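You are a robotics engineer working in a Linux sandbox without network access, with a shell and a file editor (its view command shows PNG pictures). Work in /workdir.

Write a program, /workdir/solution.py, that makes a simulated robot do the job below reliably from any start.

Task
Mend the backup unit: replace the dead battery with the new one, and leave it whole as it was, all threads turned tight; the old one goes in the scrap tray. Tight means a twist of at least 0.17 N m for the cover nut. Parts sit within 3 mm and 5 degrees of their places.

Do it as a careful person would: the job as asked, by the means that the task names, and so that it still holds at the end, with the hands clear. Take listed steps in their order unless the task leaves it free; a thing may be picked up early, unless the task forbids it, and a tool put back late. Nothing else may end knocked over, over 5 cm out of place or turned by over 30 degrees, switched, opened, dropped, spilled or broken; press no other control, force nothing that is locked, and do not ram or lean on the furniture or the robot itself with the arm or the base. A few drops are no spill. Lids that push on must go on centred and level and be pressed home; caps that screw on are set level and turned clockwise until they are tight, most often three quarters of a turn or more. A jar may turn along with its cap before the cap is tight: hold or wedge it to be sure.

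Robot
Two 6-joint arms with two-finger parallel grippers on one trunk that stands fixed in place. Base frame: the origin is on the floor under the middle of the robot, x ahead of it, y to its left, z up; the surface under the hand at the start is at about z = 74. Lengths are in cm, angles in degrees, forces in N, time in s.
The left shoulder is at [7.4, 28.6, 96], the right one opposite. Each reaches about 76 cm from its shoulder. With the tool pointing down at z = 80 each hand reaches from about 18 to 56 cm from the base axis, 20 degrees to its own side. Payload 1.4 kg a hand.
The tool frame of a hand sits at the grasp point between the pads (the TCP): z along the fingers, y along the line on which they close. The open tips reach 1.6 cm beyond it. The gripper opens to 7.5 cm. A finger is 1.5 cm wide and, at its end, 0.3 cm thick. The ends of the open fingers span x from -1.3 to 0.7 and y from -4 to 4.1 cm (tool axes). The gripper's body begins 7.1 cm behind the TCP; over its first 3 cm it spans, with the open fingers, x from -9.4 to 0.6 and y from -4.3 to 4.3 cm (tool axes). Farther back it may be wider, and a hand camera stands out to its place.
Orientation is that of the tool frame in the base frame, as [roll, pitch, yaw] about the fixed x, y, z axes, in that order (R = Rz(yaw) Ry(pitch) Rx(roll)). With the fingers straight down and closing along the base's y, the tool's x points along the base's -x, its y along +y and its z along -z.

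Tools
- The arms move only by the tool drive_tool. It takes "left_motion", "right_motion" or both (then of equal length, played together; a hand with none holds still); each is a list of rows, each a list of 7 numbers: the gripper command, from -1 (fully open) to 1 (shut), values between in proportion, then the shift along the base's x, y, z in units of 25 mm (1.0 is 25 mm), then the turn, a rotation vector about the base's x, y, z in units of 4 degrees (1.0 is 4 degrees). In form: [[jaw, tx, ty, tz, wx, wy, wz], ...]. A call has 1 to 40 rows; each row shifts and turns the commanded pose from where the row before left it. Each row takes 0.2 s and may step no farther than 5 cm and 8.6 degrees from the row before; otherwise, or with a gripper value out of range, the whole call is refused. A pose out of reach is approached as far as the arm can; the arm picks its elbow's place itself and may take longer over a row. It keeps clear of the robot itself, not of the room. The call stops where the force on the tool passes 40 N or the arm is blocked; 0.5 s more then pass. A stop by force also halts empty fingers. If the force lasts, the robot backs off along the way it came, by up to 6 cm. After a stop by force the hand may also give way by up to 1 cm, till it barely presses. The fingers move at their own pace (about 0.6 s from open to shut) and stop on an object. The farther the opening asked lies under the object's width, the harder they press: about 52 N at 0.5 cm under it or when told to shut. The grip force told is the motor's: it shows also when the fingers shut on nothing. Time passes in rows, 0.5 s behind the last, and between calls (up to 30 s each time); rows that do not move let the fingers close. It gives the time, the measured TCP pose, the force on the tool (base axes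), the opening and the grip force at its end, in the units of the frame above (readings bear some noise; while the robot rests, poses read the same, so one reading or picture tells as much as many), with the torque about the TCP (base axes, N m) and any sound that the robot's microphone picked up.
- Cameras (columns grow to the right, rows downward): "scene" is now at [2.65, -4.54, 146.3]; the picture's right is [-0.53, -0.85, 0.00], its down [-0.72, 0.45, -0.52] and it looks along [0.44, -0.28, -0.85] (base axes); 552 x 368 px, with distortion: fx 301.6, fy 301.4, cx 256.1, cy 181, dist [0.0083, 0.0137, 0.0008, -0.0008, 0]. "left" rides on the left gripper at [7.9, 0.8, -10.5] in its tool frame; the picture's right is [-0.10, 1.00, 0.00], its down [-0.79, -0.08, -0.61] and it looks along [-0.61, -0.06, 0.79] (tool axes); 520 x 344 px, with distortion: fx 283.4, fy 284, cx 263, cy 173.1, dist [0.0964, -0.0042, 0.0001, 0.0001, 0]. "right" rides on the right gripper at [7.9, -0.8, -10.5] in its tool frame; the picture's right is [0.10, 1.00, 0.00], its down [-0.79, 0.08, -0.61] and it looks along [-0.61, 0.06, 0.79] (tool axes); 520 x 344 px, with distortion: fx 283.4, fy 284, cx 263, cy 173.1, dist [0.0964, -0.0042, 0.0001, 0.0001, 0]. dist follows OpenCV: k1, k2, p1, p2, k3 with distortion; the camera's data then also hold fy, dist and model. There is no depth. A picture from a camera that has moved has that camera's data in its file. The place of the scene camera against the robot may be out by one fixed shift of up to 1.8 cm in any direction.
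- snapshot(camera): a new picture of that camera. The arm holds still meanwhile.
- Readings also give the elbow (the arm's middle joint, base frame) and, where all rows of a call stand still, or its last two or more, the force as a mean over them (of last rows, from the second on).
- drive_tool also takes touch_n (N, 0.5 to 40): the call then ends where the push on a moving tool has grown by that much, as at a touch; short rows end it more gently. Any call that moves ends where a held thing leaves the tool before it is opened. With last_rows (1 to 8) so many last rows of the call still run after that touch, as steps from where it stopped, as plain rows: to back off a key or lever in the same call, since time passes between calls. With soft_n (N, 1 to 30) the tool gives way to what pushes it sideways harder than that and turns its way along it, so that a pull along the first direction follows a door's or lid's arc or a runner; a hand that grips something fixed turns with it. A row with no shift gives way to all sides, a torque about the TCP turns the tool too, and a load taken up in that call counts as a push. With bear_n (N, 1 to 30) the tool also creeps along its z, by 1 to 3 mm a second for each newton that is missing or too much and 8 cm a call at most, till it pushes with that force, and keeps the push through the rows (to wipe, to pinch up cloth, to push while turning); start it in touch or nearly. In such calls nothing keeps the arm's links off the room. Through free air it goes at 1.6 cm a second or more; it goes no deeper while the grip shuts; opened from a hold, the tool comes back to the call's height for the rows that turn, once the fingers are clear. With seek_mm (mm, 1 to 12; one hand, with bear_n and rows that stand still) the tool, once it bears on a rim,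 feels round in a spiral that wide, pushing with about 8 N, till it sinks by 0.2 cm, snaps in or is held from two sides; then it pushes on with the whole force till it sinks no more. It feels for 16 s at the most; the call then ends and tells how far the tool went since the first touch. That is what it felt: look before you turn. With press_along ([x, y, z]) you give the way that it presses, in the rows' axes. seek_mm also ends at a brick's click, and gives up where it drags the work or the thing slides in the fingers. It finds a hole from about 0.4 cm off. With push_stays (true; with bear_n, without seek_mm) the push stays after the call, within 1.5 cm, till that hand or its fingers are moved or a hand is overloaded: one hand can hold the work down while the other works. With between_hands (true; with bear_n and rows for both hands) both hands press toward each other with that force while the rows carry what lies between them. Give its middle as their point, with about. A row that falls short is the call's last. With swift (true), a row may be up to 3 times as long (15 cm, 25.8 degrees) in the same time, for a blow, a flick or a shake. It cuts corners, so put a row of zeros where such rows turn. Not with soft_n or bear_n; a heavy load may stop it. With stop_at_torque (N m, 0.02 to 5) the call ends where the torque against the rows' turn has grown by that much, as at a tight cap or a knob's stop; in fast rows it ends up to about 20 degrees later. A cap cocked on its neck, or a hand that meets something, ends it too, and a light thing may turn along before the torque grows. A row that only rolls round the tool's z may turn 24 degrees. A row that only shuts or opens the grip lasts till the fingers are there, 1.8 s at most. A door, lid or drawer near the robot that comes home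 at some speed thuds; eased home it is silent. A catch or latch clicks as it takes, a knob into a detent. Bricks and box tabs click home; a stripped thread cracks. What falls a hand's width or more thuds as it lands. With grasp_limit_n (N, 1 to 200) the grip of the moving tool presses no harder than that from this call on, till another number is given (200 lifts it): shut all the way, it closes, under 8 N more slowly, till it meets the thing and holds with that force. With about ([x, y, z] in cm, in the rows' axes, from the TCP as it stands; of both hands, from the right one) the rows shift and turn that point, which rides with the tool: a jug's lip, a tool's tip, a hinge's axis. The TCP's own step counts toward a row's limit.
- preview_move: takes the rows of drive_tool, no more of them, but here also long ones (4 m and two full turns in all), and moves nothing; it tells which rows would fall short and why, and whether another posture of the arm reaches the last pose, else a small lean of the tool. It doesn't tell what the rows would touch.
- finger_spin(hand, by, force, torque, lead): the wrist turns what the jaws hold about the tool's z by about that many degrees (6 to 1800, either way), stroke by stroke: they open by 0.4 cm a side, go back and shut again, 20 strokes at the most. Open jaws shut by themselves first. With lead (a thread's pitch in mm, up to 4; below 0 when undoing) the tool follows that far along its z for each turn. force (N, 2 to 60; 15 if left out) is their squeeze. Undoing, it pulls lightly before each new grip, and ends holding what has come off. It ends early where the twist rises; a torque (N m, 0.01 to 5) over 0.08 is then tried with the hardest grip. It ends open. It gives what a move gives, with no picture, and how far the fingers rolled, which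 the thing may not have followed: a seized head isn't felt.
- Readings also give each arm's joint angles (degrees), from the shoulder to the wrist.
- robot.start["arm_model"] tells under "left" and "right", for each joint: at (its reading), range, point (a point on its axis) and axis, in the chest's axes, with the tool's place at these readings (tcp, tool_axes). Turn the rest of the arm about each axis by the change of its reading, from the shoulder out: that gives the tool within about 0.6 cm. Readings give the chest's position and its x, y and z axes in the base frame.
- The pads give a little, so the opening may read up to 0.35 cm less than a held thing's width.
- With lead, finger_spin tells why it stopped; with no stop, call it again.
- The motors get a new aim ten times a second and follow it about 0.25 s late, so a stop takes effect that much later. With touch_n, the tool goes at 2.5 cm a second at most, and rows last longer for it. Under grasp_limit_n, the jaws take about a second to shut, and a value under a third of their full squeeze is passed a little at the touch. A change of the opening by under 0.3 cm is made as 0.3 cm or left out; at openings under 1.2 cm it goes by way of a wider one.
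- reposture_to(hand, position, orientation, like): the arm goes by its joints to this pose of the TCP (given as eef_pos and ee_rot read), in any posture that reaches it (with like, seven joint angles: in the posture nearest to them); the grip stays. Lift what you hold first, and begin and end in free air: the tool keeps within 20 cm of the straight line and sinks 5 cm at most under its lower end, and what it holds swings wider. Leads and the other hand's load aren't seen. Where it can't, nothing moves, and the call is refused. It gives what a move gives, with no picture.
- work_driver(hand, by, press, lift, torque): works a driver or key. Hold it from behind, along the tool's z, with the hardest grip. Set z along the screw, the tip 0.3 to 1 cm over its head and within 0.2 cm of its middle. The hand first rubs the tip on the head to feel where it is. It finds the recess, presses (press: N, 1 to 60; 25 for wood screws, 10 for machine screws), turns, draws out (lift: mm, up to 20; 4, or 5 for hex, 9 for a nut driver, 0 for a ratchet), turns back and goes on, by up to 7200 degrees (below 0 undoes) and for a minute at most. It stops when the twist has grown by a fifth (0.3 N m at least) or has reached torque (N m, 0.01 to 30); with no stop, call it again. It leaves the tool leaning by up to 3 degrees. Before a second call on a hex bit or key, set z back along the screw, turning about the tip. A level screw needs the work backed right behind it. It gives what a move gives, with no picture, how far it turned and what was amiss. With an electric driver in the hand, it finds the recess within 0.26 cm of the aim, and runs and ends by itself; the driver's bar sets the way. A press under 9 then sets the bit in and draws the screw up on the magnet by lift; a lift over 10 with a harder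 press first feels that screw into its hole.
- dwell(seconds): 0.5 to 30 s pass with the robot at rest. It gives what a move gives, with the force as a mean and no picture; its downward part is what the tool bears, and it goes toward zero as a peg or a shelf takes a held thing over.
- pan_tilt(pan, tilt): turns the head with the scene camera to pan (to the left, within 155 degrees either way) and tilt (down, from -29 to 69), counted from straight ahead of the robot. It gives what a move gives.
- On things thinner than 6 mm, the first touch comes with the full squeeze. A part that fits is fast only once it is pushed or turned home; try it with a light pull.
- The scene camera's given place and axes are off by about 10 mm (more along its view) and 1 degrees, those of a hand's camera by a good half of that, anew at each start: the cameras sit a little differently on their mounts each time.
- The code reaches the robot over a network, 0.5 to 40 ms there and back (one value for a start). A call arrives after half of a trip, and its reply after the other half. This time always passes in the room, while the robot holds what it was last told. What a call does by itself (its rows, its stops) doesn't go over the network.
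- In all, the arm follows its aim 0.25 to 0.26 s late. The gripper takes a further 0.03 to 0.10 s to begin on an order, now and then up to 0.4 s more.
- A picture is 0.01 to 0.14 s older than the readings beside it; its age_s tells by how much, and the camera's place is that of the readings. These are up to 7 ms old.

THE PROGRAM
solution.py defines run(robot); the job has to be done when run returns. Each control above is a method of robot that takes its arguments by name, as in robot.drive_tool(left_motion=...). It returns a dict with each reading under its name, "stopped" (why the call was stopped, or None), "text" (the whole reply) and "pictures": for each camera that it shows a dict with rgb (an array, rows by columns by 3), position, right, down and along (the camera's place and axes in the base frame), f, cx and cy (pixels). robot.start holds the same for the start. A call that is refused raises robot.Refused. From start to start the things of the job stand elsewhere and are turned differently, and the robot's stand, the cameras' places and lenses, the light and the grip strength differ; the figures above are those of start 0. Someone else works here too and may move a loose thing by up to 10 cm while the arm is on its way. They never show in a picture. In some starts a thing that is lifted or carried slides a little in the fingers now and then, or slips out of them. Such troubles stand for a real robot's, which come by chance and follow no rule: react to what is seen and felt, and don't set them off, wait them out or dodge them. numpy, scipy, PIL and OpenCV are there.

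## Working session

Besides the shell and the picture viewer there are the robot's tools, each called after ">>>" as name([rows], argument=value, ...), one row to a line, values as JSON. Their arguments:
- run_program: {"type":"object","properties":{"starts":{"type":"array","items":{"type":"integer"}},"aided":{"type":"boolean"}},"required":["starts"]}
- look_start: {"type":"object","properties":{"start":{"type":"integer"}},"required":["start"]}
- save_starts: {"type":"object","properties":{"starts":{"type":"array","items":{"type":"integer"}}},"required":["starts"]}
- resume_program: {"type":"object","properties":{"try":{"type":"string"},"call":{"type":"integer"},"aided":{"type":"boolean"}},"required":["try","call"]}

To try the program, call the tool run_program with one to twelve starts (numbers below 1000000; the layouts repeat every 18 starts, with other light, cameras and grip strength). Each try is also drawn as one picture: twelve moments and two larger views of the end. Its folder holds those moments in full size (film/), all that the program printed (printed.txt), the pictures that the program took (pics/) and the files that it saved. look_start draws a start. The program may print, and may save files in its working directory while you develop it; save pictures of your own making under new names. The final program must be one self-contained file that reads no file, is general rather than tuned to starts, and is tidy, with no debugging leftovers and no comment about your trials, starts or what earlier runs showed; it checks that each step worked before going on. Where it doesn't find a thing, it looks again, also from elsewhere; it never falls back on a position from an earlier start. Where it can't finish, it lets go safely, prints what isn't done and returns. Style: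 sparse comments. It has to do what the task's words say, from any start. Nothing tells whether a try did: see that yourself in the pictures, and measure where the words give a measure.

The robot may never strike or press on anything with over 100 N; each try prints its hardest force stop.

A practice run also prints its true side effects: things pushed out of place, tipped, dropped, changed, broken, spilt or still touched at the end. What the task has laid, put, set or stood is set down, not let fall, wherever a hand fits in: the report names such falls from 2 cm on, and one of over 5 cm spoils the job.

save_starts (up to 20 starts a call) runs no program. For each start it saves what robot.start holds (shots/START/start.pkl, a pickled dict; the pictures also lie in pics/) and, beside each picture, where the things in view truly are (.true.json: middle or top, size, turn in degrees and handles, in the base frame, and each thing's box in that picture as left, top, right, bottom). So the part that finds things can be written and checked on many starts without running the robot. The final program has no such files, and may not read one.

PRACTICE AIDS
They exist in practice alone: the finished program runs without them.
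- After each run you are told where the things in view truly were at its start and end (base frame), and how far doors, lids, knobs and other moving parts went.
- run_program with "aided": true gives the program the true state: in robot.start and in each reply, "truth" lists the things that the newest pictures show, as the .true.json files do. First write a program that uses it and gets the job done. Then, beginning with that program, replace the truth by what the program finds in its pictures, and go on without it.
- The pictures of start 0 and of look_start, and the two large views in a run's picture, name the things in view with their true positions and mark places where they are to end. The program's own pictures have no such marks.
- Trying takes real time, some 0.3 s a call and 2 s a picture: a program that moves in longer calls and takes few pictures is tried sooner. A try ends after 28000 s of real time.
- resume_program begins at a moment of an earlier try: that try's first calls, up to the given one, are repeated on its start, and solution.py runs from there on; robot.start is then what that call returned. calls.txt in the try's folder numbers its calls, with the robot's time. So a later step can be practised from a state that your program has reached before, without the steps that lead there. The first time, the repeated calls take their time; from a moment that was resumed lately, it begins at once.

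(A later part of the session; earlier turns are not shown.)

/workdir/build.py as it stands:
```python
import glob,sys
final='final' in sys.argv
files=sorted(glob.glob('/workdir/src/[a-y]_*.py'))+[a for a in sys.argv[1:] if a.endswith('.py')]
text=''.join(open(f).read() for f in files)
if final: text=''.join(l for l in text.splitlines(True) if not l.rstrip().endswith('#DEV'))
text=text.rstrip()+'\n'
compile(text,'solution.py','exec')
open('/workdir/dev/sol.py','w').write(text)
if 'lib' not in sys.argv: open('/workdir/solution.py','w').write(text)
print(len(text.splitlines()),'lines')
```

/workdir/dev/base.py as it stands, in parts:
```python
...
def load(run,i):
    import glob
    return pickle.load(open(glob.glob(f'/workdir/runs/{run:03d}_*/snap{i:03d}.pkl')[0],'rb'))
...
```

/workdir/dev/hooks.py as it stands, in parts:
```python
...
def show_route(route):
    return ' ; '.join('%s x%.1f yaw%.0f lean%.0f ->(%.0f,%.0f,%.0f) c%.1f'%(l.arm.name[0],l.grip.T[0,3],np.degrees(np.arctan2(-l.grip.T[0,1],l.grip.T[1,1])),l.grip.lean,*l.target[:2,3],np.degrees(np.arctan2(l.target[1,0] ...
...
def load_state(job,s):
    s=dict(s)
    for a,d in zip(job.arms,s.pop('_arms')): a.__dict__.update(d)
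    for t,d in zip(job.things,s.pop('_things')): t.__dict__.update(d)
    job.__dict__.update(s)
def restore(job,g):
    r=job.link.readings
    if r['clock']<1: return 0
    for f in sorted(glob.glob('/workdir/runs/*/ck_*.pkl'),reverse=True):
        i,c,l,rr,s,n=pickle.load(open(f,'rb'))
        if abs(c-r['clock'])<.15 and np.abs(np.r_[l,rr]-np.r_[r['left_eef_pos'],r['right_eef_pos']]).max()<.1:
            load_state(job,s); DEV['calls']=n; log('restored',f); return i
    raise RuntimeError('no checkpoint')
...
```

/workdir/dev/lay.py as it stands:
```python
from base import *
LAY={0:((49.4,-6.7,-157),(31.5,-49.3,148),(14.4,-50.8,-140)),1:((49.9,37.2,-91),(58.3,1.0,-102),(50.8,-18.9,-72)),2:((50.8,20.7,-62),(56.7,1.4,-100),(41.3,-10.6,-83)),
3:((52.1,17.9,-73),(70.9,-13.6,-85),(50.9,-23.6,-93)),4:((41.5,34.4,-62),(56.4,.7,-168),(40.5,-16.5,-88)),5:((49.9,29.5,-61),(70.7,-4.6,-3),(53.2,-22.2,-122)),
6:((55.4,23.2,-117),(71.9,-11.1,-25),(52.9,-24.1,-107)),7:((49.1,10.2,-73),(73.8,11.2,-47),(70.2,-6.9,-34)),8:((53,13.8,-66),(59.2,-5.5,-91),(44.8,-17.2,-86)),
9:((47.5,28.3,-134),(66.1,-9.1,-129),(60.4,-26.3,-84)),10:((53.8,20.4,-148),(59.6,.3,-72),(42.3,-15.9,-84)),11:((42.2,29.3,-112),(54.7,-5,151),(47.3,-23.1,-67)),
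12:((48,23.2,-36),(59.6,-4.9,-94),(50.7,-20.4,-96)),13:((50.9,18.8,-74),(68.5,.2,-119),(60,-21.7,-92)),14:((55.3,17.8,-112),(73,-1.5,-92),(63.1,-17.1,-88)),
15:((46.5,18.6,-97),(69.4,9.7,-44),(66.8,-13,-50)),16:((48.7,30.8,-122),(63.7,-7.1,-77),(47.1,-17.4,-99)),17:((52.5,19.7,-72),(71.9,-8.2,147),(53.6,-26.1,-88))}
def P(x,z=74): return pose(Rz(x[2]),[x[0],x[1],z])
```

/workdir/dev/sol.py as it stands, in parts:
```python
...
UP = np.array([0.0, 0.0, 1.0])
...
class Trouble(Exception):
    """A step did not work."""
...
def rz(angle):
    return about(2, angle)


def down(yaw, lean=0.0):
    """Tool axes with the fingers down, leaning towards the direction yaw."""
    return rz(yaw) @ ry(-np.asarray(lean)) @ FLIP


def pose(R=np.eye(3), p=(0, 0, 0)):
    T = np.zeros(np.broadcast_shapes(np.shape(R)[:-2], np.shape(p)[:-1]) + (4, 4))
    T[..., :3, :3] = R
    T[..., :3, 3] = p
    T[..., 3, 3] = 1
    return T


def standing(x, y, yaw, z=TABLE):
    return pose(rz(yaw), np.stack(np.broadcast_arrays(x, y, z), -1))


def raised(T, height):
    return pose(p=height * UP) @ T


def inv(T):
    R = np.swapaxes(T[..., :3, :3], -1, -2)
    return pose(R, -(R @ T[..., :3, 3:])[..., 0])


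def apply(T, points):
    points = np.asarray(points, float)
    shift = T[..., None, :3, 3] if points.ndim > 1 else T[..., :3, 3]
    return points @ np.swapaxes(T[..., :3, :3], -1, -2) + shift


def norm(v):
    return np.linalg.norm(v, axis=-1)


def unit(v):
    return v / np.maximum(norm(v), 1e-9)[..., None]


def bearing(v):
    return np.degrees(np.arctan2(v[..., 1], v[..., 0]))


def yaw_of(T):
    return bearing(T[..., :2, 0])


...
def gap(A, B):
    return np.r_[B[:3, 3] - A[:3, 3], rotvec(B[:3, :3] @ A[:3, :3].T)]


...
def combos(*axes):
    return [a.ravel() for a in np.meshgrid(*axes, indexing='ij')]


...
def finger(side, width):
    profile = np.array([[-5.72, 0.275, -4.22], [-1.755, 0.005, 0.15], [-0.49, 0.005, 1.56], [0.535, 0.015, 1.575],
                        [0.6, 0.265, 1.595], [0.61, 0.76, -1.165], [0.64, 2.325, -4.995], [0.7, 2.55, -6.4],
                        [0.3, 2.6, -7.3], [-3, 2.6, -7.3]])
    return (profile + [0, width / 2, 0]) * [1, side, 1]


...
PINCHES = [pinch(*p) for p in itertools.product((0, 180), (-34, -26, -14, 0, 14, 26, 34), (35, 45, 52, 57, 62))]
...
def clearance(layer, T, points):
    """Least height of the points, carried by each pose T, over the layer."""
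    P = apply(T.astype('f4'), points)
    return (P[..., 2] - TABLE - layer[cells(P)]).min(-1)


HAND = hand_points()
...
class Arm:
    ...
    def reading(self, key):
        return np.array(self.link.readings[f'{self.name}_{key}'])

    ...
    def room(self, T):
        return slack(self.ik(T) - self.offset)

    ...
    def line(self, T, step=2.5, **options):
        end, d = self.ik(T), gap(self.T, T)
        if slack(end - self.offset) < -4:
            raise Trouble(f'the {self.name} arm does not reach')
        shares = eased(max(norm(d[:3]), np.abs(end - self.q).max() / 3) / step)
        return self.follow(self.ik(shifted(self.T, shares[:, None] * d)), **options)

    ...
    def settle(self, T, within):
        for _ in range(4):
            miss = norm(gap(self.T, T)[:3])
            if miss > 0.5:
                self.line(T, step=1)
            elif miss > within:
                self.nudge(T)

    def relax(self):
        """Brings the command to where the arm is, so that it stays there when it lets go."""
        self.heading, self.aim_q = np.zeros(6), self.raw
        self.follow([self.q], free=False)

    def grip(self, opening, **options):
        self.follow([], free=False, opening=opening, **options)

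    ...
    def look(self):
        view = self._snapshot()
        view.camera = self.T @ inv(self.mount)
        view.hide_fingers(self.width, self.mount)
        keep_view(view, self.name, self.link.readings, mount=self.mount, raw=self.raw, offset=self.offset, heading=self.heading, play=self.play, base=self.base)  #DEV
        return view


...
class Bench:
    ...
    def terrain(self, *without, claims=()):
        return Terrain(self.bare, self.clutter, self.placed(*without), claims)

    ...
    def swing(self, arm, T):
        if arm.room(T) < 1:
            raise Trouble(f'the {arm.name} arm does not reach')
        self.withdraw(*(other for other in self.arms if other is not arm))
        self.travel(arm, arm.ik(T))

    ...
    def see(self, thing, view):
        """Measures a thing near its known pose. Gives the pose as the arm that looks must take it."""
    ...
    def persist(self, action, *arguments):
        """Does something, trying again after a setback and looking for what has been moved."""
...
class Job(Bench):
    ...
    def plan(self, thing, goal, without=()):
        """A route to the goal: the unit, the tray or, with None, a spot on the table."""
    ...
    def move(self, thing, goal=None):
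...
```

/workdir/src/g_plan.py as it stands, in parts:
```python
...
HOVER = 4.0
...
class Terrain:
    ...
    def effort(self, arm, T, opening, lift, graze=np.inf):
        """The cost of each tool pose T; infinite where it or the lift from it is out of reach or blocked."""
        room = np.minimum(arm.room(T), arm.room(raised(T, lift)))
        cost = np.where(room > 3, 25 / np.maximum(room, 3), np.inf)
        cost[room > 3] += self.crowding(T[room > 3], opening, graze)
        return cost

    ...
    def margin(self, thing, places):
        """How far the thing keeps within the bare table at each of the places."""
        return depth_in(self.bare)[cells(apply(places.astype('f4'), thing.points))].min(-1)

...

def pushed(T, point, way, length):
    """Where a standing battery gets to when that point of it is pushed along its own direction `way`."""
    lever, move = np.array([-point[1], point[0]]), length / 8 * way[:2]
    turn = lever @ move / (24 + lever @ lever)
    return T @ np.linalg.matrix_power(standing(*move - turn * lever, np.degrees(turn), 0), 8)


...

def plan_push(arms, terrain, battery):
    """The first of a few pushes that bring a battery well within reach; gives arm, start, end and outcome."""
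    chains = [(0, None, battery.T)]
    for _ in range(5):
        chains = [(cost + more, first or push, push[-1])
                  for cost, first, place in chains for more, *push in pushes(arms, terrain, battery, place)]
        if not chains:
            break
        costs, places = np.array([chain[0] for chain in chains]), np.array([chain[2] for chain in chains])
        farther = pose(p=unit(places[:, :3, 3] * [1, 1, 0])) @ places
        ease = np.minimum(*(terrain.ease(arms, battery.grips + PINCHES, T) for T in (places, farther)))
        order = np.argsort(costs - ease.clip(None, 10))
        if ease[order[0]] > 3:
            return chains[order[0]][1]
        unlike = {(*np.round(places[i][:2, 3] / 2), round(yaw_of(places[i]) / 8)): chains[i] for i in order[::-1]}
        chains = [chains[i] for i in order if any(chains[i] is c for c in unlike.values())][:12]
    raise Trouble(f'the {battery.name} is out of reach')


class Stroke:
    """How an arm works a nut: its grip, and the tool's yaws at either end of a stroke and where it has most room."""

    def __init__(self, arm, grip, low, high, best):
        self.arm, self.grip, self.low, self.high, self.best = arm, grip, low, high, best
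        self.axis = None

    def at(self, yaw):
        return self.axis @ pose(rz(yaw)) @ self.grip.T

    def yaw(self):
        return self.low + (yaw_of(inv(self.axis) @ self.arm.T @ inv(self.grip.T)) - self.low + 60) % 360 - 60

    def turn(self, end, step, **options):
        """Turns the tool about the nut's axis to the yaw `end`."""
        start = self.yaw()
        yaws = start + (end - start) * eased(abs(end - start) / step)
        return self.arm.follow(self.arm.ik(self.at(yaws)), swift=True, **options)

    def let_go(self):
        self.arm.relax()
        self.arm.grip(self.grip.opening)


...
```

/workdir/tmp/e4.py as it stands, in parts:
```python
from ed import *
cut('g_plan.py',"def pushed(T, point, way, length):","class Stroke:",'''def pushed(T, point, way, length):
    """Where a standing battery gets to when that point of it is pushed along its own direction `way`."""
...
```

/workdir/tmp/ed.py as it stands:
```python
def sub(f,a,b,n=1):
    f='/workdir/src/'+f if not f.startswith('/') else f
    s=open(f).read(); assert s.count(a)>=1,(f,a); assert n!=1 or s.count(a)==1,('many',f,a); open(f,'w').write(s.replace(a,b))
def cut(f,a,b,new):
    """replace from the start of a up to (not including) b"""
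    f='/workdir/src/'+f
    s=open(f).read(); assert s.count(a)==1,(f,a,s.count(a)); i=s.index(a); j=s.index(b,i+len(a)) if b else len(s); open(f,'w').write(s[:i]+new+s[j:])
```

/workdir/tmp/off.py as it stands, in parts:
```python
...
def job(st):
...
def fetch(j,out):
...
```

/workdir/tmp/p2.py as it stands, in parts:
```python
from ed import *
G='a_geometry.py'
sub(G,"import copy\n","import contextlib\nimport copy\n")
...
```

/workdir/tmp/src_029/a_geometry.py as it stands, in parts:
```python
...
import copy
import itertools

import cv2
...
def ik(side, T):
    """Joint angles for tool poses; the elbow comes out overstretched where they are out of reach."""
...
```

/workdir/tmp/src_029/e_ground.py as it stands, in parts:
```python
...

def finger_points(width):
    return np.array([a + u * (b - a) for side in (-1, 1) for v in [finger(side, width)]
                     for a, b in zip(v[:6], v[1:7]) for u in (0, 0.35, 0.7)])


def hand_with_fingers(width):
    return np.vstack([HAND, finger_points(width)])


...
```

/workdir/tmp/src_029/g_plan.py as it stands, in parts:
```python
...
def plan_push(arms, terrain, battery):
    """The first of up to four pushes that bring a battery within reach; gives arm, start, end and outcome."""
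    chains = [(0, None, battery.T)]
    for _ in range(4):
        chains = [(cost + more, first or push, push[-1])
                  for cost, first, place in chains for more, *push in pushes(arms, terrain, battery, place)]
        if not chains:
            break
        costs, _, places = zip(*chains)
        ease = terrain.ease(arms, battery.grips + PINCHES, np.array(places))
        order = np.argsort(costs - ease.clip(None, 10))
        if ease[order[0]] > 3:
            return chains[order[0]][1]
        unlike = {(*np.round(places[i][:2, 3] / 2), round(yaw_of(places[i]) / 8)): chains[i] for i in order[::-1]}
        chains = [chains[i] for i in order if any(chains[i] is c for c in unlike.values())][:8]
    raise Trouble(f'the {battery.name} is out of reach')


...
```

```bash
cd /workdir/tmp; cat > e5.py <<'EOF'
from ed import *
cut('g_plan.py',"def pushed(T, point, way, length):","def plan_push(",'''def pushed(points, moves):
    """The poses through which a battery slides from the origin as each set of points makes its move."""
    poses, rows = [standing(np.zeros(len(points)), 0, 0, 0)], np.arange(len(points))
    for share in np.arange(1, 41) / 40:
        P = apply(inv(poses[-1]), points + share * moves[:, None])
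        depth = [4.85, 2.15, 5.2] - np.abs(P)
        k = depth.min(-1).argmax(-1)
        p, depth = P[rows, k, :2], depth[rows, k]
        normal = -np.sign(p) * (depth[:, :2] == depth[:, :2].min(1, keepdims=True))  # the fingers' backs are slippery
        lever = p[:, 0] * normal[:, 1] - p[:, 1] * normal[:, 0]
        step = depth.min(1).clip(0) / (24 + lever ** 2)
        poses.append(poses[-1] @ standing(*24 * step * normal.T, np.degrees(step * lever), 0))
    return np.array(poses)


def pushes(arm, terrain, battery, place):
    """The pushes that shut fingers can give a battery at that place: cost, arm, start, end and outcome."""
    touches = [(x, -4.7 * k, 2.2, 90 * k) for x in (-3.6, 0, 3.6) for k in (-1, 1)]
    touches += [(-7.4 * k, y, z, 90 - 90 * k) for y in (-1.2, 0, 1.2) for z in (2.5, 4) for k in (-1, 1)]
    k, turn, lean, roll = combos(range(len(touches)), np.arange(-70, 71, 10), (44, 52, 60, 68, 76), (-90, -50, 0, 50, 90))
    tip, way = np.array(touches)[k, :3], np.array(touches)[k, 3]
    R = down(way + turn, lean) @ rz(roll)
    start = pose(R, tip - 1.6 * R[:, :, 2])
    cost = terrain.effort(arm, place @ start, 0, HOVER + 1) / 4 + np.abs(turn) / 80 + np.abs(roll) / 240
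    i = np.flatnonzero(cost < np.inf)
    i = i[(np.abs(apply(start[i], hand_with_fingers(0))) - [4.85, 2.15, 5.2]).max(-1).min(-1) > 0.8]
    i = np.array([j for group in range(len(touches)) for j in sorted(i[k[i] == group], key=cost.__getitem__)[:24]], int)
    for slant in (-15, 0, 15) if len(i) else ():
        points, moves = apply(start[i], finger_points(0, 8)), 12 * rz(way[i] + slant)[:, :, 0]
        aside = np.cross(moves, UP)[:, None] / 30
        one, other = pushed(points + aside, moves), pushed(points - aside, moves)
        for n in (15, 22, 30, 40):
            end, after = place @ pose(p=n / 40 * moves) @ start[i], place @ one[n]
            scatter = np.abs(yaw_of(inv(one[n]) @ other[n])) / 4 + norm((one[n] - other[n])[:, :3, 3])
            total = cost[i] + n / 15 + scatter + terrain.effort(arm, end, 0, HOVER) / 4
            for j in np.flatnonzero((total < np.inf) & (terrain.margin(battery, after) > 0.7)):
                yield total[j], arm, place @ start[i[j]], end[j], after[j]


''')
cut('g_plan.py',"def plan_push(","class Stroke:",'''def plan_push(arms, terrain, battery):
    """The first of a few pushes that bring a battery well within reach; gives arm, start, end and outcome."""
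    chains = [(0, None, battery.T)]
    for _ in range(5):
        longer = [(cost + more, first or push, push[-1]) for (cost, first, place), arm in itertools.product(chains, arms)
                  for more, *push in pushes(arm, terrain, battery, place)]
        if not longer:
            break
        longer.sort(key=lambda chain: -chain[0])
        chains = list({(*np.round(c[2][:2, 3] / 1.2), round(yaw_of(c[2]) / 6)): c for c in longer}.values())
        costs, places = np.array([chain[0] for chain in chains]), np.array([chain[2] for chain in chains])
        farther = pose(p=unit(places[:, :3, 3] * [1, 1, 0])) @ places
        ease = np.minimum(*(terrain.ease(arms, battery.grips + PINCHES, T) for T in (places, farther)))
        order = np.argsort(costs - ease.clip(None, 10))
        if ease[order[0]] > 3:
            return chains[order[0]][1]
        chains = [chains[i] for i in order[:16]]
    raise Trouble(f'the {battery.name} is out of reach')


''')
sub('e_ground.py','''def finger_points(width):
    return np.array([a + u * (b - a) for side in (-1, 1) for v in [finger(side, width)]
                     for a, b in zip(v[:6], v[1:7]) for u in (0, 0.35, 0.7)])''','''def finger_points(width, per_edge=3):
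    return np.vstack([np.linspace(a, b, per_edge, False) for side in (-1, 1) for v in [finger(side, width)]
                      for a, b in zip(v[:6], v[1:7])])''')
EOF
python e5.py; cd ..; python build.py lib; cd tmp; export OMP_NUM_THREADS=1; (timeout 550 python h4.py 14:0 14:2 > o1.txt 2>&1 &) ; timeout 550 python h4.py 3:0 14:1; sleep 20; cat o1.txt
```

```text
2052 lines
== 3:0 True
    push right [ 72. -22.] [ 2.2 11.8] -> [68.6 -7.2] -60 true [69.  -6.2] -63 t1
    pinch left 34 57 c10.2 [29. 77. 42.  5. 90. -0.] slide [-12.  -4.  30.]
    l x1.5 yaw-0 lean48 ->(50,17,-73) c6.8
== 14:1 False
    push right [ 73. -10.] [-2.8 11.7] -> [74.2  7.1] -110 true [74.   7.1] -114 t6
    push left [75. 15.] [ -1.9 -11.9] -> [70.7 -2.3] -110 true [73.4 -3.5] -101 t1
    the new battery is out of reach
```

```bash
cd /workdir/tmp; pkill -f h4.py; cat > h5.py <<'EOF'
from off import *
import sol
def pushed(points, moves):
    poses, rows = [standing(np.zeros(len(points)), 0, 0, 0)], np.arange(len(points))
    for share in np.arange(1, 41) / 40:
        P = apply(inv(poses[-1]), points + share * moves[:, None])
        depth = [4.85, 2.15, 5.2] - np.abs(P)
        k = depth.min(-1).argmax(-1)
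        p, depth = P[rows, k, :2], depth[rows, k]
        normal = -np.sign(p) * (depth[:, :2] == depth[:, :2].min(1, keepdims=True))
        lever = p[:, 0] * normal[:, 1] - p[:, 1] * normal[:, 0]
        step = depth.min(1).clip(0) / (24 + lever ** 2)
        step[(step>0)&(depth[:,:2].max(1)<CORNER)]=1e3
        poses.append(poses[-1] @ standing(*24 * step * normal.T, np.degrees(step * lever), 0))
    return np.array(poses)
sol.pushed=pushed
CORNER=float(sys.argv[1])
j=job(14); b=j.new; terrain=j.terrain(b)
# full exploration
seen={}; front=[(0,[],b.T)]
for depth in range(5):
    t=time.time()
    longer=[(c+m,path+[(p[0].name[0],*p[-1][:2,3].round(1).tolist(),round(yaw_of(p[-1])))],p[-1]) for c,path,pl in front for arm in j.arms for m,*p in pushes(arm,terrain,b,pl)]
    longer.sort(key=lambda c:-c[0]); ch=list({(*np.round(c[2][:2,3]/1.2),round(yaw_of(c[2])/6)):c for c in longer}.values())
    pl=np.array([c[2] for c in ch]); co=np.array([c[0] for c in ch]); far=pose(p=unit(pl[:,:3,3]*[1,1,0]))@pl
    e0,e1=(terrain.ease(j.arms,b.grips+PINCHES,T) for T in (pl,far)); e=np.minimum(e0,e1); o=np.argsort(co-e.clip(None,10))
    print(depth,len(longer),len(ch),'t%.0f'%(time.time()-t))
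    for i in o[:4]: print('   %.1f %.1f %.1f'%(co[i],e0[i],e1[i]),ch[i][1])
    front=[ch[i] for i in o[:30]]
EOF
export OMP_NUM_THREADS=1; timeout 550 python h5.py 0.6
```

```text
0 176 52 t1
   3.6 -25.4 -29.9 [('r', 74.9, -1.7, -104)]
   3.5 -25.6 -30.1 [('l', 73.0, -3.8, -89)]
   2.8 -31.5 -31.9 [('r', 74.4, -1.4, -80)]
   3.2 -32.5 -32.7 [('r', 74.4, -1.4, -81)]
1 2709 638 t7
   10.5 -5.4 -21.0 [('r', 73.1, 0.9, -95), ('l', 72.7, -3.5, -97)]
   6.3 -21.9 -26.3 [('l', 73.0, -3.8, -89), ('r', 74.6, -3.9, -100)]
   7.8 -21.9 -26.3 [('r', 73.1, 0.9, -95), ('l', 72.9, -1.4, -95)]
   6.4 -25.4 -29.9 [('l', 73.0, -3.4, -86), ('r', 74.7, -3.4, -97)]
2 3191 677 t8
   13.7 -0.9 -19.8 [('r', 73.1, 0.9, -95), ('l', 72.7, -3.5, -97), ('r', 74.4, -3.9, -107)]
   9.8 -21.0 -25.3 [('l', 73.0, -3.8, -89), ('r', 74.6, -3.9, -100), ('r', 76.4, -4.4, -112)]
   12.7 -19.3 -23.6 [('r', 73.1, 0.9, -95), ('l', 72.9, -1.4, -95), ('l', 72.8, -3.7, -94)]
   9.8 -23.8 -28.2 [('l', 73.0, -3.4, -86), ('r', 74.7, -3.4, -97), ('r', 76.5, -3.8, -109)]
3 3207 688 t8
   15.9 -6.6 -21.3 [('r', 73.1, 0.9, -95), ('l', 72.9, -1.4, -95), ('l', 72.8, -3.7, -94), ('r', 74.6, -4.1, -106)]
   17.2 -5.8 -20.7 [('r', 73.1, 0.9, -95), ('l', 72.7, -3.5, -97), ('r', 74.4, -3.9, -107), ('r', 76.1, -4.6, -120)]
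   16.4 -19.8 -24.2 [('r', 73.1, 0.9, -95), ('l', 72.9, -1.4, -95), ('l', 72.8, -3.7, -94), ('r', 73.0, -1.6, -97)]
   18.1 -18.6 -23.0 [('r', 73.1, 0.9, -95), ('l', 72.7, -3.5, -97), ('r', 73.0, -1.4, -99), ('l', 72.7, -3.7, -95)]
4 3219 724 t8
   21.2 -6.5 -21.3 [('r', 73.1, 0.9, -95), ('l', 72.7, -3.5, -97), ('r', 73.0, -1.4, -99), ('l', 72.7, -3.7, -95), ('r', 74.4, -4.0, -105)]
   20.4 -19.4 -23.8 [('r', 73.1, 0.9, -95), ('l', 72.9, -1.4, -95), ('l', 72.8, -3.7, -94), ('r', 73.0, -1.6, -97), ('l', 72.8, -3.8, -94)]
   21.0 -19.1 -23.4 [('r', 73.1, 0.9, -95), ('l', 72.7, -3.5, -97), ('r', 73.0, -1.4, -99), ('l', 72.7, -3.7, -95), ('r', 74.4, -4.0, -102)]
   21.6 -19.3 -23.6 [('r', 73.1, 0.9, -95), ('l', 72.7, -3.5, -97), ('r', 73.0, -1.4, -99), ('l', 72.7, -3.7, -95), ('r', 72.9, -1.7, -97)]
```

```bash
cd /workdir/tmp; cat > e6.py <<'EOF'
from ed import *
cut('g_plan.py',"def pushed(points, moves):","def plan_push(",'''def pushed(point, way, length, at_corner):
    """How a battery moves when slippery fingers push on that point, square to its face or to their own back."""
    T = np.eye(4)
    for _ in range(8):
        force = rz(way - at_corner * yaw_of(T))[:2, 0]
        lever = point[0] * force[1] - point[1] * force[0]
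        step = length / 8 / (24 + lever ** 2)
        T = T @ standing(*24 * step * force, np.degrees(step * lever), 0)
    return T


@functools.cache
def possible_pushes():
    """Pushes with shut fingers in a battery's frame: costs, first and last tool poses, and its own last poses."""
    def overlap(T):
        return ([4.85, 2.15, 5.2] - np.abs(apply(T, np.vstack([HAND, finger_points(0, 8)])))).min(-1).max(-1)

    leans, found = (36, 44, 52, 60, 68, 76), []
    touches = [((x, -2.15, 2.5), 90, False) for x in (-3.6, 0, 3.6)]
    touches += [((-4.85, y, z), 0, False) for y in (-1.2, 0, 1.2) for z in (2.5, 4)]
    touches += [((-4.85, -2.15 * k, 3.2), way * k, True) for way in (15, 25, 35, 45, 60, 75) for k in (-1, 1)]
    for (point, way, at_corner), length in itertools.product(touches, (2.5, 4, 6, 9)):
        turn, lean, roll = combos((-90, 90), leans, [0]) if at_corner else combos(range(-70, 71, 10), leans, (-90, -50, 0, 50, 90))
        R = down(way + turn, lean) @ rz(roll - at_corner * turn)
        touch = pose(R, point - (R @ [0.6, 0, -0.2] if at_corner else R @ [0, 0, 1.6] + rz(way) @ [0.5, 0, 0]))
        after = pushed(point, way, length, at_corner)
        start, end = pose(p=rz(way) @ [-1.6, 0, 0]) @ touch, pose(p=apply(after, point) - point) @ touch
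        good = (overlap(start) < -0.8) & (np.maximum(overlap(touch), overlap(inv(after) @ end)) < 0.05)
        cost = length / 4 + (0.5 + np.abs(turn) / 80 + np.abs(roll) / 240) * (not at_corner)
        for half in (pose(), pose(rz(180))):
            found += [(cost[i], half @ start[i], half @ end[i], half @ after @ half) for i in np.flatnonzero(good)]
    return [np.array(column) for column in zip(*found)]


def pushes(arm, terrain, battery, place):
    """The pushes that the arm can give a battery at that place: cost, arm, start, end and outcome."""
    cost, *poses = possible_pushes()
    start, end, after = place @ np.array(poses)
    cost = cost + terrain.effort(arm, start, 0, HOVER + 1) / 4
    k = np.flatnonzero(cost < np.inf)
    cost[k] += terrain.effort(arm, end[k], 0, HOVER) / 4 + np.where(terrain.margin(battery, after[k]) > 0.7, 0, np.inf)
    return [(cost[i], arm, start[i], end[i], after[i]) for i in np.flatnonzero(cost < np.inf)]


''')
sub('a_geometry.py',"import itertools\n","import functools\nimport itertools\n")
sub('g_plan.py',"for _ in range(5):\n        longer","for _ in range(4):\n        longer")
EOF
python e6.py; cd ..; python build.py lib; cd tmp; export OMP_NUM_THREADS=1; python - <<'EOF'
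from off import *
t=time.time(); c=possible_pushes(); print(len(c[0]),time.time()-t)
for st in (14,3):
    j=job(st); out=[]; t=time.time(); ok=fetch(j,out); print('==',st,ok,'t%.0f'%(time.time()-t)); [print('   ',o) for o in out]
j=job(14); i,c,l,rr,s,n=pickle.load(open('/workdir/runs/029_start32/ck_01.pkl','rb')); load_state(j,s)
b=j.new; terrain=j.terrain(b)
for arm in j.arms:
    for c,a,s,e,af in sorted(pushes(arm,terrain,b,b.T),key=lambda p:p[4][0,3])[:6]: print(arm.name,'%.1f'%c,s[:3,3],arm.ik(s).round(),af[:2,3],yaw_of(af).round())
out=[]; print(fetch(j,out),*out,sep='\n')
EOF
```

```text
2058 lines
22476 0.8023037910461426
== 14 False t4
    the new battery is out of reach
== 3 True t3
    push right [ 74. -20.] [-1.   5.6] -> [ 69.6 -10.1] -74
    push right [ 74. -16.] [-2.   5.3] -> [67.7 -6.8] -64
    pinch left 34 57 c9.9 [30. 74. 47.  2. 90.  0.] slide [-13.   0.  15.]
    l x0.0 yaw-0 lean40 ->(50,17,-73) c3.2
left 3.0 [67.68 -0.75 77.3 ] [ 26.  73.  60. -12. 103.  57.] [75.79 -1.2 ] -91.0
right 4.1 [73.48 -9.06 78.99] [  14.   76.   46.   11.   64. -112.] [73.23  1.22] -85.0
right 3.6 [73.4  -9.15 78.8 ] [  14.   74.   57.   -7.   60. -109.] [73.23  1.22] -85.0
right 3.3 [72.03 -8.94 78.8 ] [ 9. 81. 44. -1. 64. 74.] [73.35  1.37] -91.0
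right 3.6 [72.2  -9.12 78.8 ] [  14.   71.   64.  -10.   60. -109.] [73.35  1.37] -91.0
right 3.9 [72.03 -8.94 78.8 ] [ 9. 81. 44. -1. 64. 74.] [73.39  2.87] -91.0
right 3.9 [72.2  -9.12 78.8 ] [  14.   71.   64.  -10.   60. -109.] [73.39  2.87] -91.0
False
the new battery is out of reach
```

```bash
cd /workdir/tmp; export OMP_NUM_THREADS=1; python - <<'EOF'
from off import *
j=job(14); i,c,l,rr,s,n=pickle.load(open('/workdir/runs/029_start32/ck_01.pkl','rb')); load_state(j,s)
b=j.new; terrain=j.terrain(b)
print(b.T[:3,3],yaw_of(b.T))
for arm,px,sg in ((j.arms[1],4.85,1),(j.arms[0],-4.85,-1)):
  for zc,h in ((-.2,3.2),(.4,4.2)):
    for lean in (60,68,76,82):
        yaw=sg*np.array([20,25,30,35,40,45,50]); R=down(yaw,lean)@rz(90*sg); T=pose(R,apply(b.T,[px,2.15,h])-R@[2.2,0,zc])
        print(arm.name,zc,lean,arm.room(T).round(),arm.room(raised(T,5)).round(),clearance(terrain.wide,T,HAND).round(1),arm.ik(T)[3].round())
EOF
```

```text
[73.29 -1.13 74.  ] -91.45188301486012
right -0.2 60 [  3. -11. -15. -20. -25. -31. -38.] [ 11.  -9. -13. -18. -23. -30. -36.] [-0.6 -0.6 -0.6 -0.6 -0.6 -0.6 -0.6] [10. 97.  2. 23. 68. 77.]
right -0.2 68 [ 17.   6. -11. -15. -21. -27. -33.] [ 23.  16.   1. -12. -18. -24. -30.] [-1.7 -1.7 -1.7 -1.7 -1.7 -1.7 -1.7] [  9. 100.   7.   7.  66.  80.]
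right -0.2 76 [ 19.  10.  -9. -14. -19. -25. -31.] [ 28.  22.  12.  -9. -15. -21. -27.] [-2.8 -2.8 -2.8 -2.8 -2.8 -2.8 -2.8] [  9. 104.   8.  -7.  65.  84.]
right -0.2 82 [ 17.   7. -10. -15. -20. -26. -32.] [ 28.  22.  12.  -9. -15. -20. -27.] [-3.6 -3.6 -3.6 -3.6 -3.6 -3.6 -3.6] [  9. 107.   7. -15.  64.  86.]
right 0.4 60 [ 14.  -1. -12. -17. -22. -29. -35.] [ 17.   6. -11. -16. -21. -28. -34.] [0.7 0.7 0.7 0.7 0.7 0.7 0.7] [10. 96.  5. 22. 68. 77.]
right 0.4 68 [ 24.  16.   2. -12. -18. -24. -30.] [ 28.  22.  12. -10. -15. -21. -28.] [-0.5 -0.5 -0.5 -0.5 -0.5 -0.5 -0.5] [ 9. 99. 10.  5. 66. 80.]
right 0.4 76 [ 26.  20.   9. -10. -16. -22. -28.] [ 29.  27.  19.   6. -12. -18. -24.] [-1.7 -1.7 -1.7 -1.7 -1.7 -1.7 -1.7] [  9. 103.  12.  -9.  65.  84.]
right 0.4 82 [ 25.  18.   6. -11. -16. -22. -29.] [ 28.  28.  20.   7. -11. -17. -24.] [-2.5 -2.5 -2.5 -2.5 -2.5 -2.5 -2.5] [  9. 106.  11. -18.  64.  86.]
left -0.2 60 [-13. -17. -21. -26. -31. -37. -44.] [-11. -15. -19. -24. -30. -36. -43.] [-0.6 -0.6 -0.6  1.4  1.4  1.4  2.5] [11. 97. -4. 29. 70. 78.]
left -0.2 68 [ -9. -13. -17. -21. -27. -33. -39.] [  9.  -9. -13. -18. -24. -30. -36.] [-3.8 -3.1 -3.1 -3.1 -1.6 -1.6 -1.6] [ 11. 101.   1.  13.  68.  81.]
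left -0.2 76 [ -0. -11. -15. -20. -25. -31. -37.] [ 16.   6. -11. -15. -21. -27. -33.] [-6.9 -6.9 -5.9 -5.7 -4.7 -4.7 -4.7] [ 11. 104.   2.  -1.  66.  84.]
left -0.2 82 [ -9. -12. -16. -21. -26. -32. -38.] [ 16.   6. -11. -15. -21. -26. -33.] [-9.2 -9.2 -8.6 -7.6 -7.  -7.  -7. ] [ 11. 107.   1.  -9.  66.  86.]
left 0.4 60 [-10. -14. -18. -23. -29. -35. -42.] [ -9. -12. -17. -22. -27. -34. -41.] [0.5 0.7 0.7 0.7 2.7 2.7 2.7] [11. 96. -1. 27. 69. 78.]
left 0.4 68 [  9.  -9. -13. -18. -24. -30. -36.] [ 17.   7. -11. -15. -21. -27. -34.] [-2.5 -2.5 -1.9 -1.9 -0.4 -0.4 -0.4] [11. 99.  4. 11. 68. 80.]
left 0.4 76 [ 14.   2. -12. -16. -22. -28. -34.] [ 23.  16.   2. -12. -18. -24. -30.] [-5.7 -5.7 -4.7 -4.5 -3.6 -3.6 -3.5] [ 10. 103.   6.  -3.  66.  84.]
left 0.4 82 [ 12.  -6. -12. -17. -22. -28. -35.] [ 24.  16.   3. -12. -17. -23. -30.] [-8.1 -8.1 -7.  -7.  -5.9 -5.9 -5.9] [ 10. 106.   5. -12.  66.  86.]
```

```bash
cd /workdir; cat > tmp/x_drag.py <<'EOF'


def drag(self, press, length, opening=4.5):
    battery, terrain = self.new, self.terrain(self.new)
    found = []
    x, side, turn, lean, roll = combos((-3.6, 3.6), (-1, 1), np.arange(-40, 41, 10), (40, 45, 50, 55), (-90, 90))
    tips = apply(battery.T, np.c_[x, 0.9 * side, 0 * x + 5.2])
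    way = side[:, None] * battery.T[:3, 1]
    for arm in self.arms:
        R = down(bearing(-way) + turn, lean) @ rz(roll)
        upper = np.c_[0 * x, np.sign(R[:, 2, 1]) * opening / 2, 0 * x + 1.6]
        T = pose(R, tips - (R @ upper[..., None])[..., 0])
        cost = terrain.effort(arm, T, opening - 1, HOVER) + abs(turn) / 30 - lean / 30
        i = cost.argmin()
        found.append((cost[i], arm, T[i], way[i], (x[i], side[i], turn[i], lean[i], roll[i])))
    cost, arm, T, way, info = min(found, key=lambda f: f[0])
    log('drag', arm.name, cost, info, arm.ik(T).round(), battery.T[:3, 3], yaw_of(battery.T))
    old = battery.T
    arm.grip(opening)
    self.swing(arm, raised(T, HOVER))
    T = self.see(battery, arm.look()) @ inv(old) @ T
    arm.settle(raised(T, 0.7), 0.3)
    arm.line(T, step=0.3, push=press)
    log('press', gap(T, arm.T), arm.reading('contact_force'))
    arm.look()
    for k in (1, 2):
        E = pose(p=k * length / 2 * way) @ T
        arm.line(E, step=0.3, push=press)
        log('dragged', gap(E, arm.T), arm.reading('contact_force'))
        arm.look()
        if arm.T[2, 3] < T[2, 3] - 1: break
    arm.relax()
    arm.line(raised(arm.T, HOVER + 1), step=1)
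    arm.grip(7.5)
    self.persist(self.inspect, battery)
    log('result', battery.T[:3, 3], yaw_of(battery.T), gap(old, battery.T))


def run(robot):
    job = Job(robot)
    restore(job, globals())
    drag(job, 4, 4)
    drag(job, 7, 4)
    log(show_route(job.plan(job.new, job.case)))
EOF
python build.py tmp/x_drag.py; cd tmp; cat > h6.py <<'EOF'
from off import *
import sol
j=job(14); i,c,l,rr,s,n=pickle.load(open('/workdir/runs/029_start32/ck_01.pkl','rb')); load_state(j,s)
sol.log=lambda *a:print(*a)
try: sol.drag(j,4,4)
except AttributeError: pass
EOF
python h6.py
```

```text
2102 lines
drag right -0.4962913531286153 (np.float64(3.6), np.int64(-1), np.int64(10), np.int64(55), np.int64(-90)) [ 29.  75.  53.  -2. 107. -78.] [73.29 -1.13 74.  ] -91.45188301486012
```

```bash
cd /workdir && ls && ls src tmp && wc -l src/*.py && cat build.py && cat tmp/x_drag.py
```

```text
build.py
dev
pics
runs
shots
solution.py
src
start0
tmp
src:
a_geometry.py
c_vision.py
d_parts.py
e_ground.py
f_arm.py
g_plan.py
h_bench.py
i_job.py

tmp:
a.png
b.png
c.py
c1.pkl
c1.py
c2.py
c3.py
e1.py
e2.py
e3.py
e4.py
e4a.txt
e5.py
e6.py
e7.py
e8.py
e9.py
ed.py
g.py
g2.py
g3.py
g3_0.pkl
g3_1.pkl
g4.py
ground0.pkl
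ground1.pkl
ground10.pkl
ground11.pkl
ground12.pkl
ground13.pkl
ground14.pkl
ground15.pkl
ground16.pkl
ground17.pkl
ground2.pkl
ground3.pkl
ground4.pkl
ground5.pkl
ground6.pkl
ground7.pkl
ground8.pkl
ground9.pkl
h1.py
h2.py
h3.py
h4.py
h5.py
h6.py
k.py
m0.png
m1.png
mm.py
mm2.py
mont.py
mp.py
ms.py
mv.py
o1.txt
off.py
p1.py
p2.py
p3.py
p4.py
p5.py
p6.py
pl.py
pushdata.pkl
r1.py
r2.py
r3.py
r4.py
r5.py
r6.py
sm.py
src_026
src_029
t1.py
t2.py
t25.py
t3.py
t4.py
t5.py
t6.py
t7.py
t8.py
t9.py
top.py
v.py
v2.py
v3.py
x1.py
x2.py
x3.py
x_drag.py
z.py
  215 src/a_geometry.py
  386 src/c_vision.py
  157 src/d_parts.py
   98 src/e_ground.py
  208 src/f_arm.py
  248 src/g_plan.py
  320 src/h_bench.py
  426 src/i_job.py
 2058 total
import glob,sys
final='final' in sys.argv
files=sorted(glob.glob('/workdir/src/[a-y]_*.py'))+[a for a in sys.argv[1:] if a.endswith('.py')]
text=''.join(open(f).read() for f in files)
if final: text=''.join(l for l in text.splitlines(True) if not l.rstrip().endswith('#DEV'))
text=text.rstrip()+'\n'
compile(text,'solution.py','exec')
open('/workdir/dev/sol.py','w').write(text)
if 'lib' not in sys.argv: open('/workdir/solution.py','w').write(text)
print(len(text.splitlines()),'lines')


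def drag(self, press, length, opening=4.5):
    battery, terrain = self.new, self.terrain(self.new)
    found = []
    x, side, turn, lean, roll = combos((-3.6, 3.6), (-1, 1), np.arange(-40, 41, 10), (40, 45, 50, 55), (-90, 90))
    tips = apply(battery.T, np.c_[x, 0.9 * side, 0 * x + 5.2])
    way = side[:, None] * battery.T[:3, 1]
    for arm in self.arms:
        R = down(bearing(-way) + turn, lean) @ rz(roll)
        upper = np.c_[0 * x, np.sign(R[:, 2, 1]) * opening / 2, 0 * x + 1.6]
        T = pose(R, tips - (R @ upper[..., None])[..., 0])
        cost = terrain.effort(arm, T, opening - 1, HOVER) + abs(turn) / 30 - lean / 30
        i = cost.argmin()
        found.append((cost[i], arm, T[i], way[i], (x[i], side[i], turn[i], lean[i], roll[i])))
    cost, arm, T, way, info = min(found, key=lambda f: f[0])
    log('drag', arm.name, cost, info, arm.ik(T).round(), battery.T[:3, 3], yaw_of(battery.T))
    old = battery.T
    arm.grip(opening)
    self.swing(arm, raised(T, HOVER))
    T = self.see(battery, arm.look()) @ inv(old) @ T
    arm.settle(raised(T, 0.7), 0.3)
    arm.line(T, step=0.3, push=press)
    log('press', gap(T, arm.T), arm.reading('contact_force'))
    arm.look()
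    for k in (1, 2):
        E = pose(p=k * length / 2 * way) @ T
        arm.line(E, step=0.3, push=press)
        log('dragged', gap(E, arm.T), arm.reading('contact_force'))
        arm.look()
        if arm.T[2, 3] < T[2, 3] - 1: break
    arm.relax()
    arm.line(raised(arm.T, HOVER + 1), step=1)
    arm.grip(7.5)
    self.persist(self.inspect, battery)
    log('result', battery.T[:3, 3], yaw_of(battery.T), gap(old, battery.T))


def run(robot):
    job = Job(robot)
    restore(job, globals())
    drag(job, 4, 4)
    drag(job, 7, 4)
    log(show_route(job.plan(job.new, job.case)))
```

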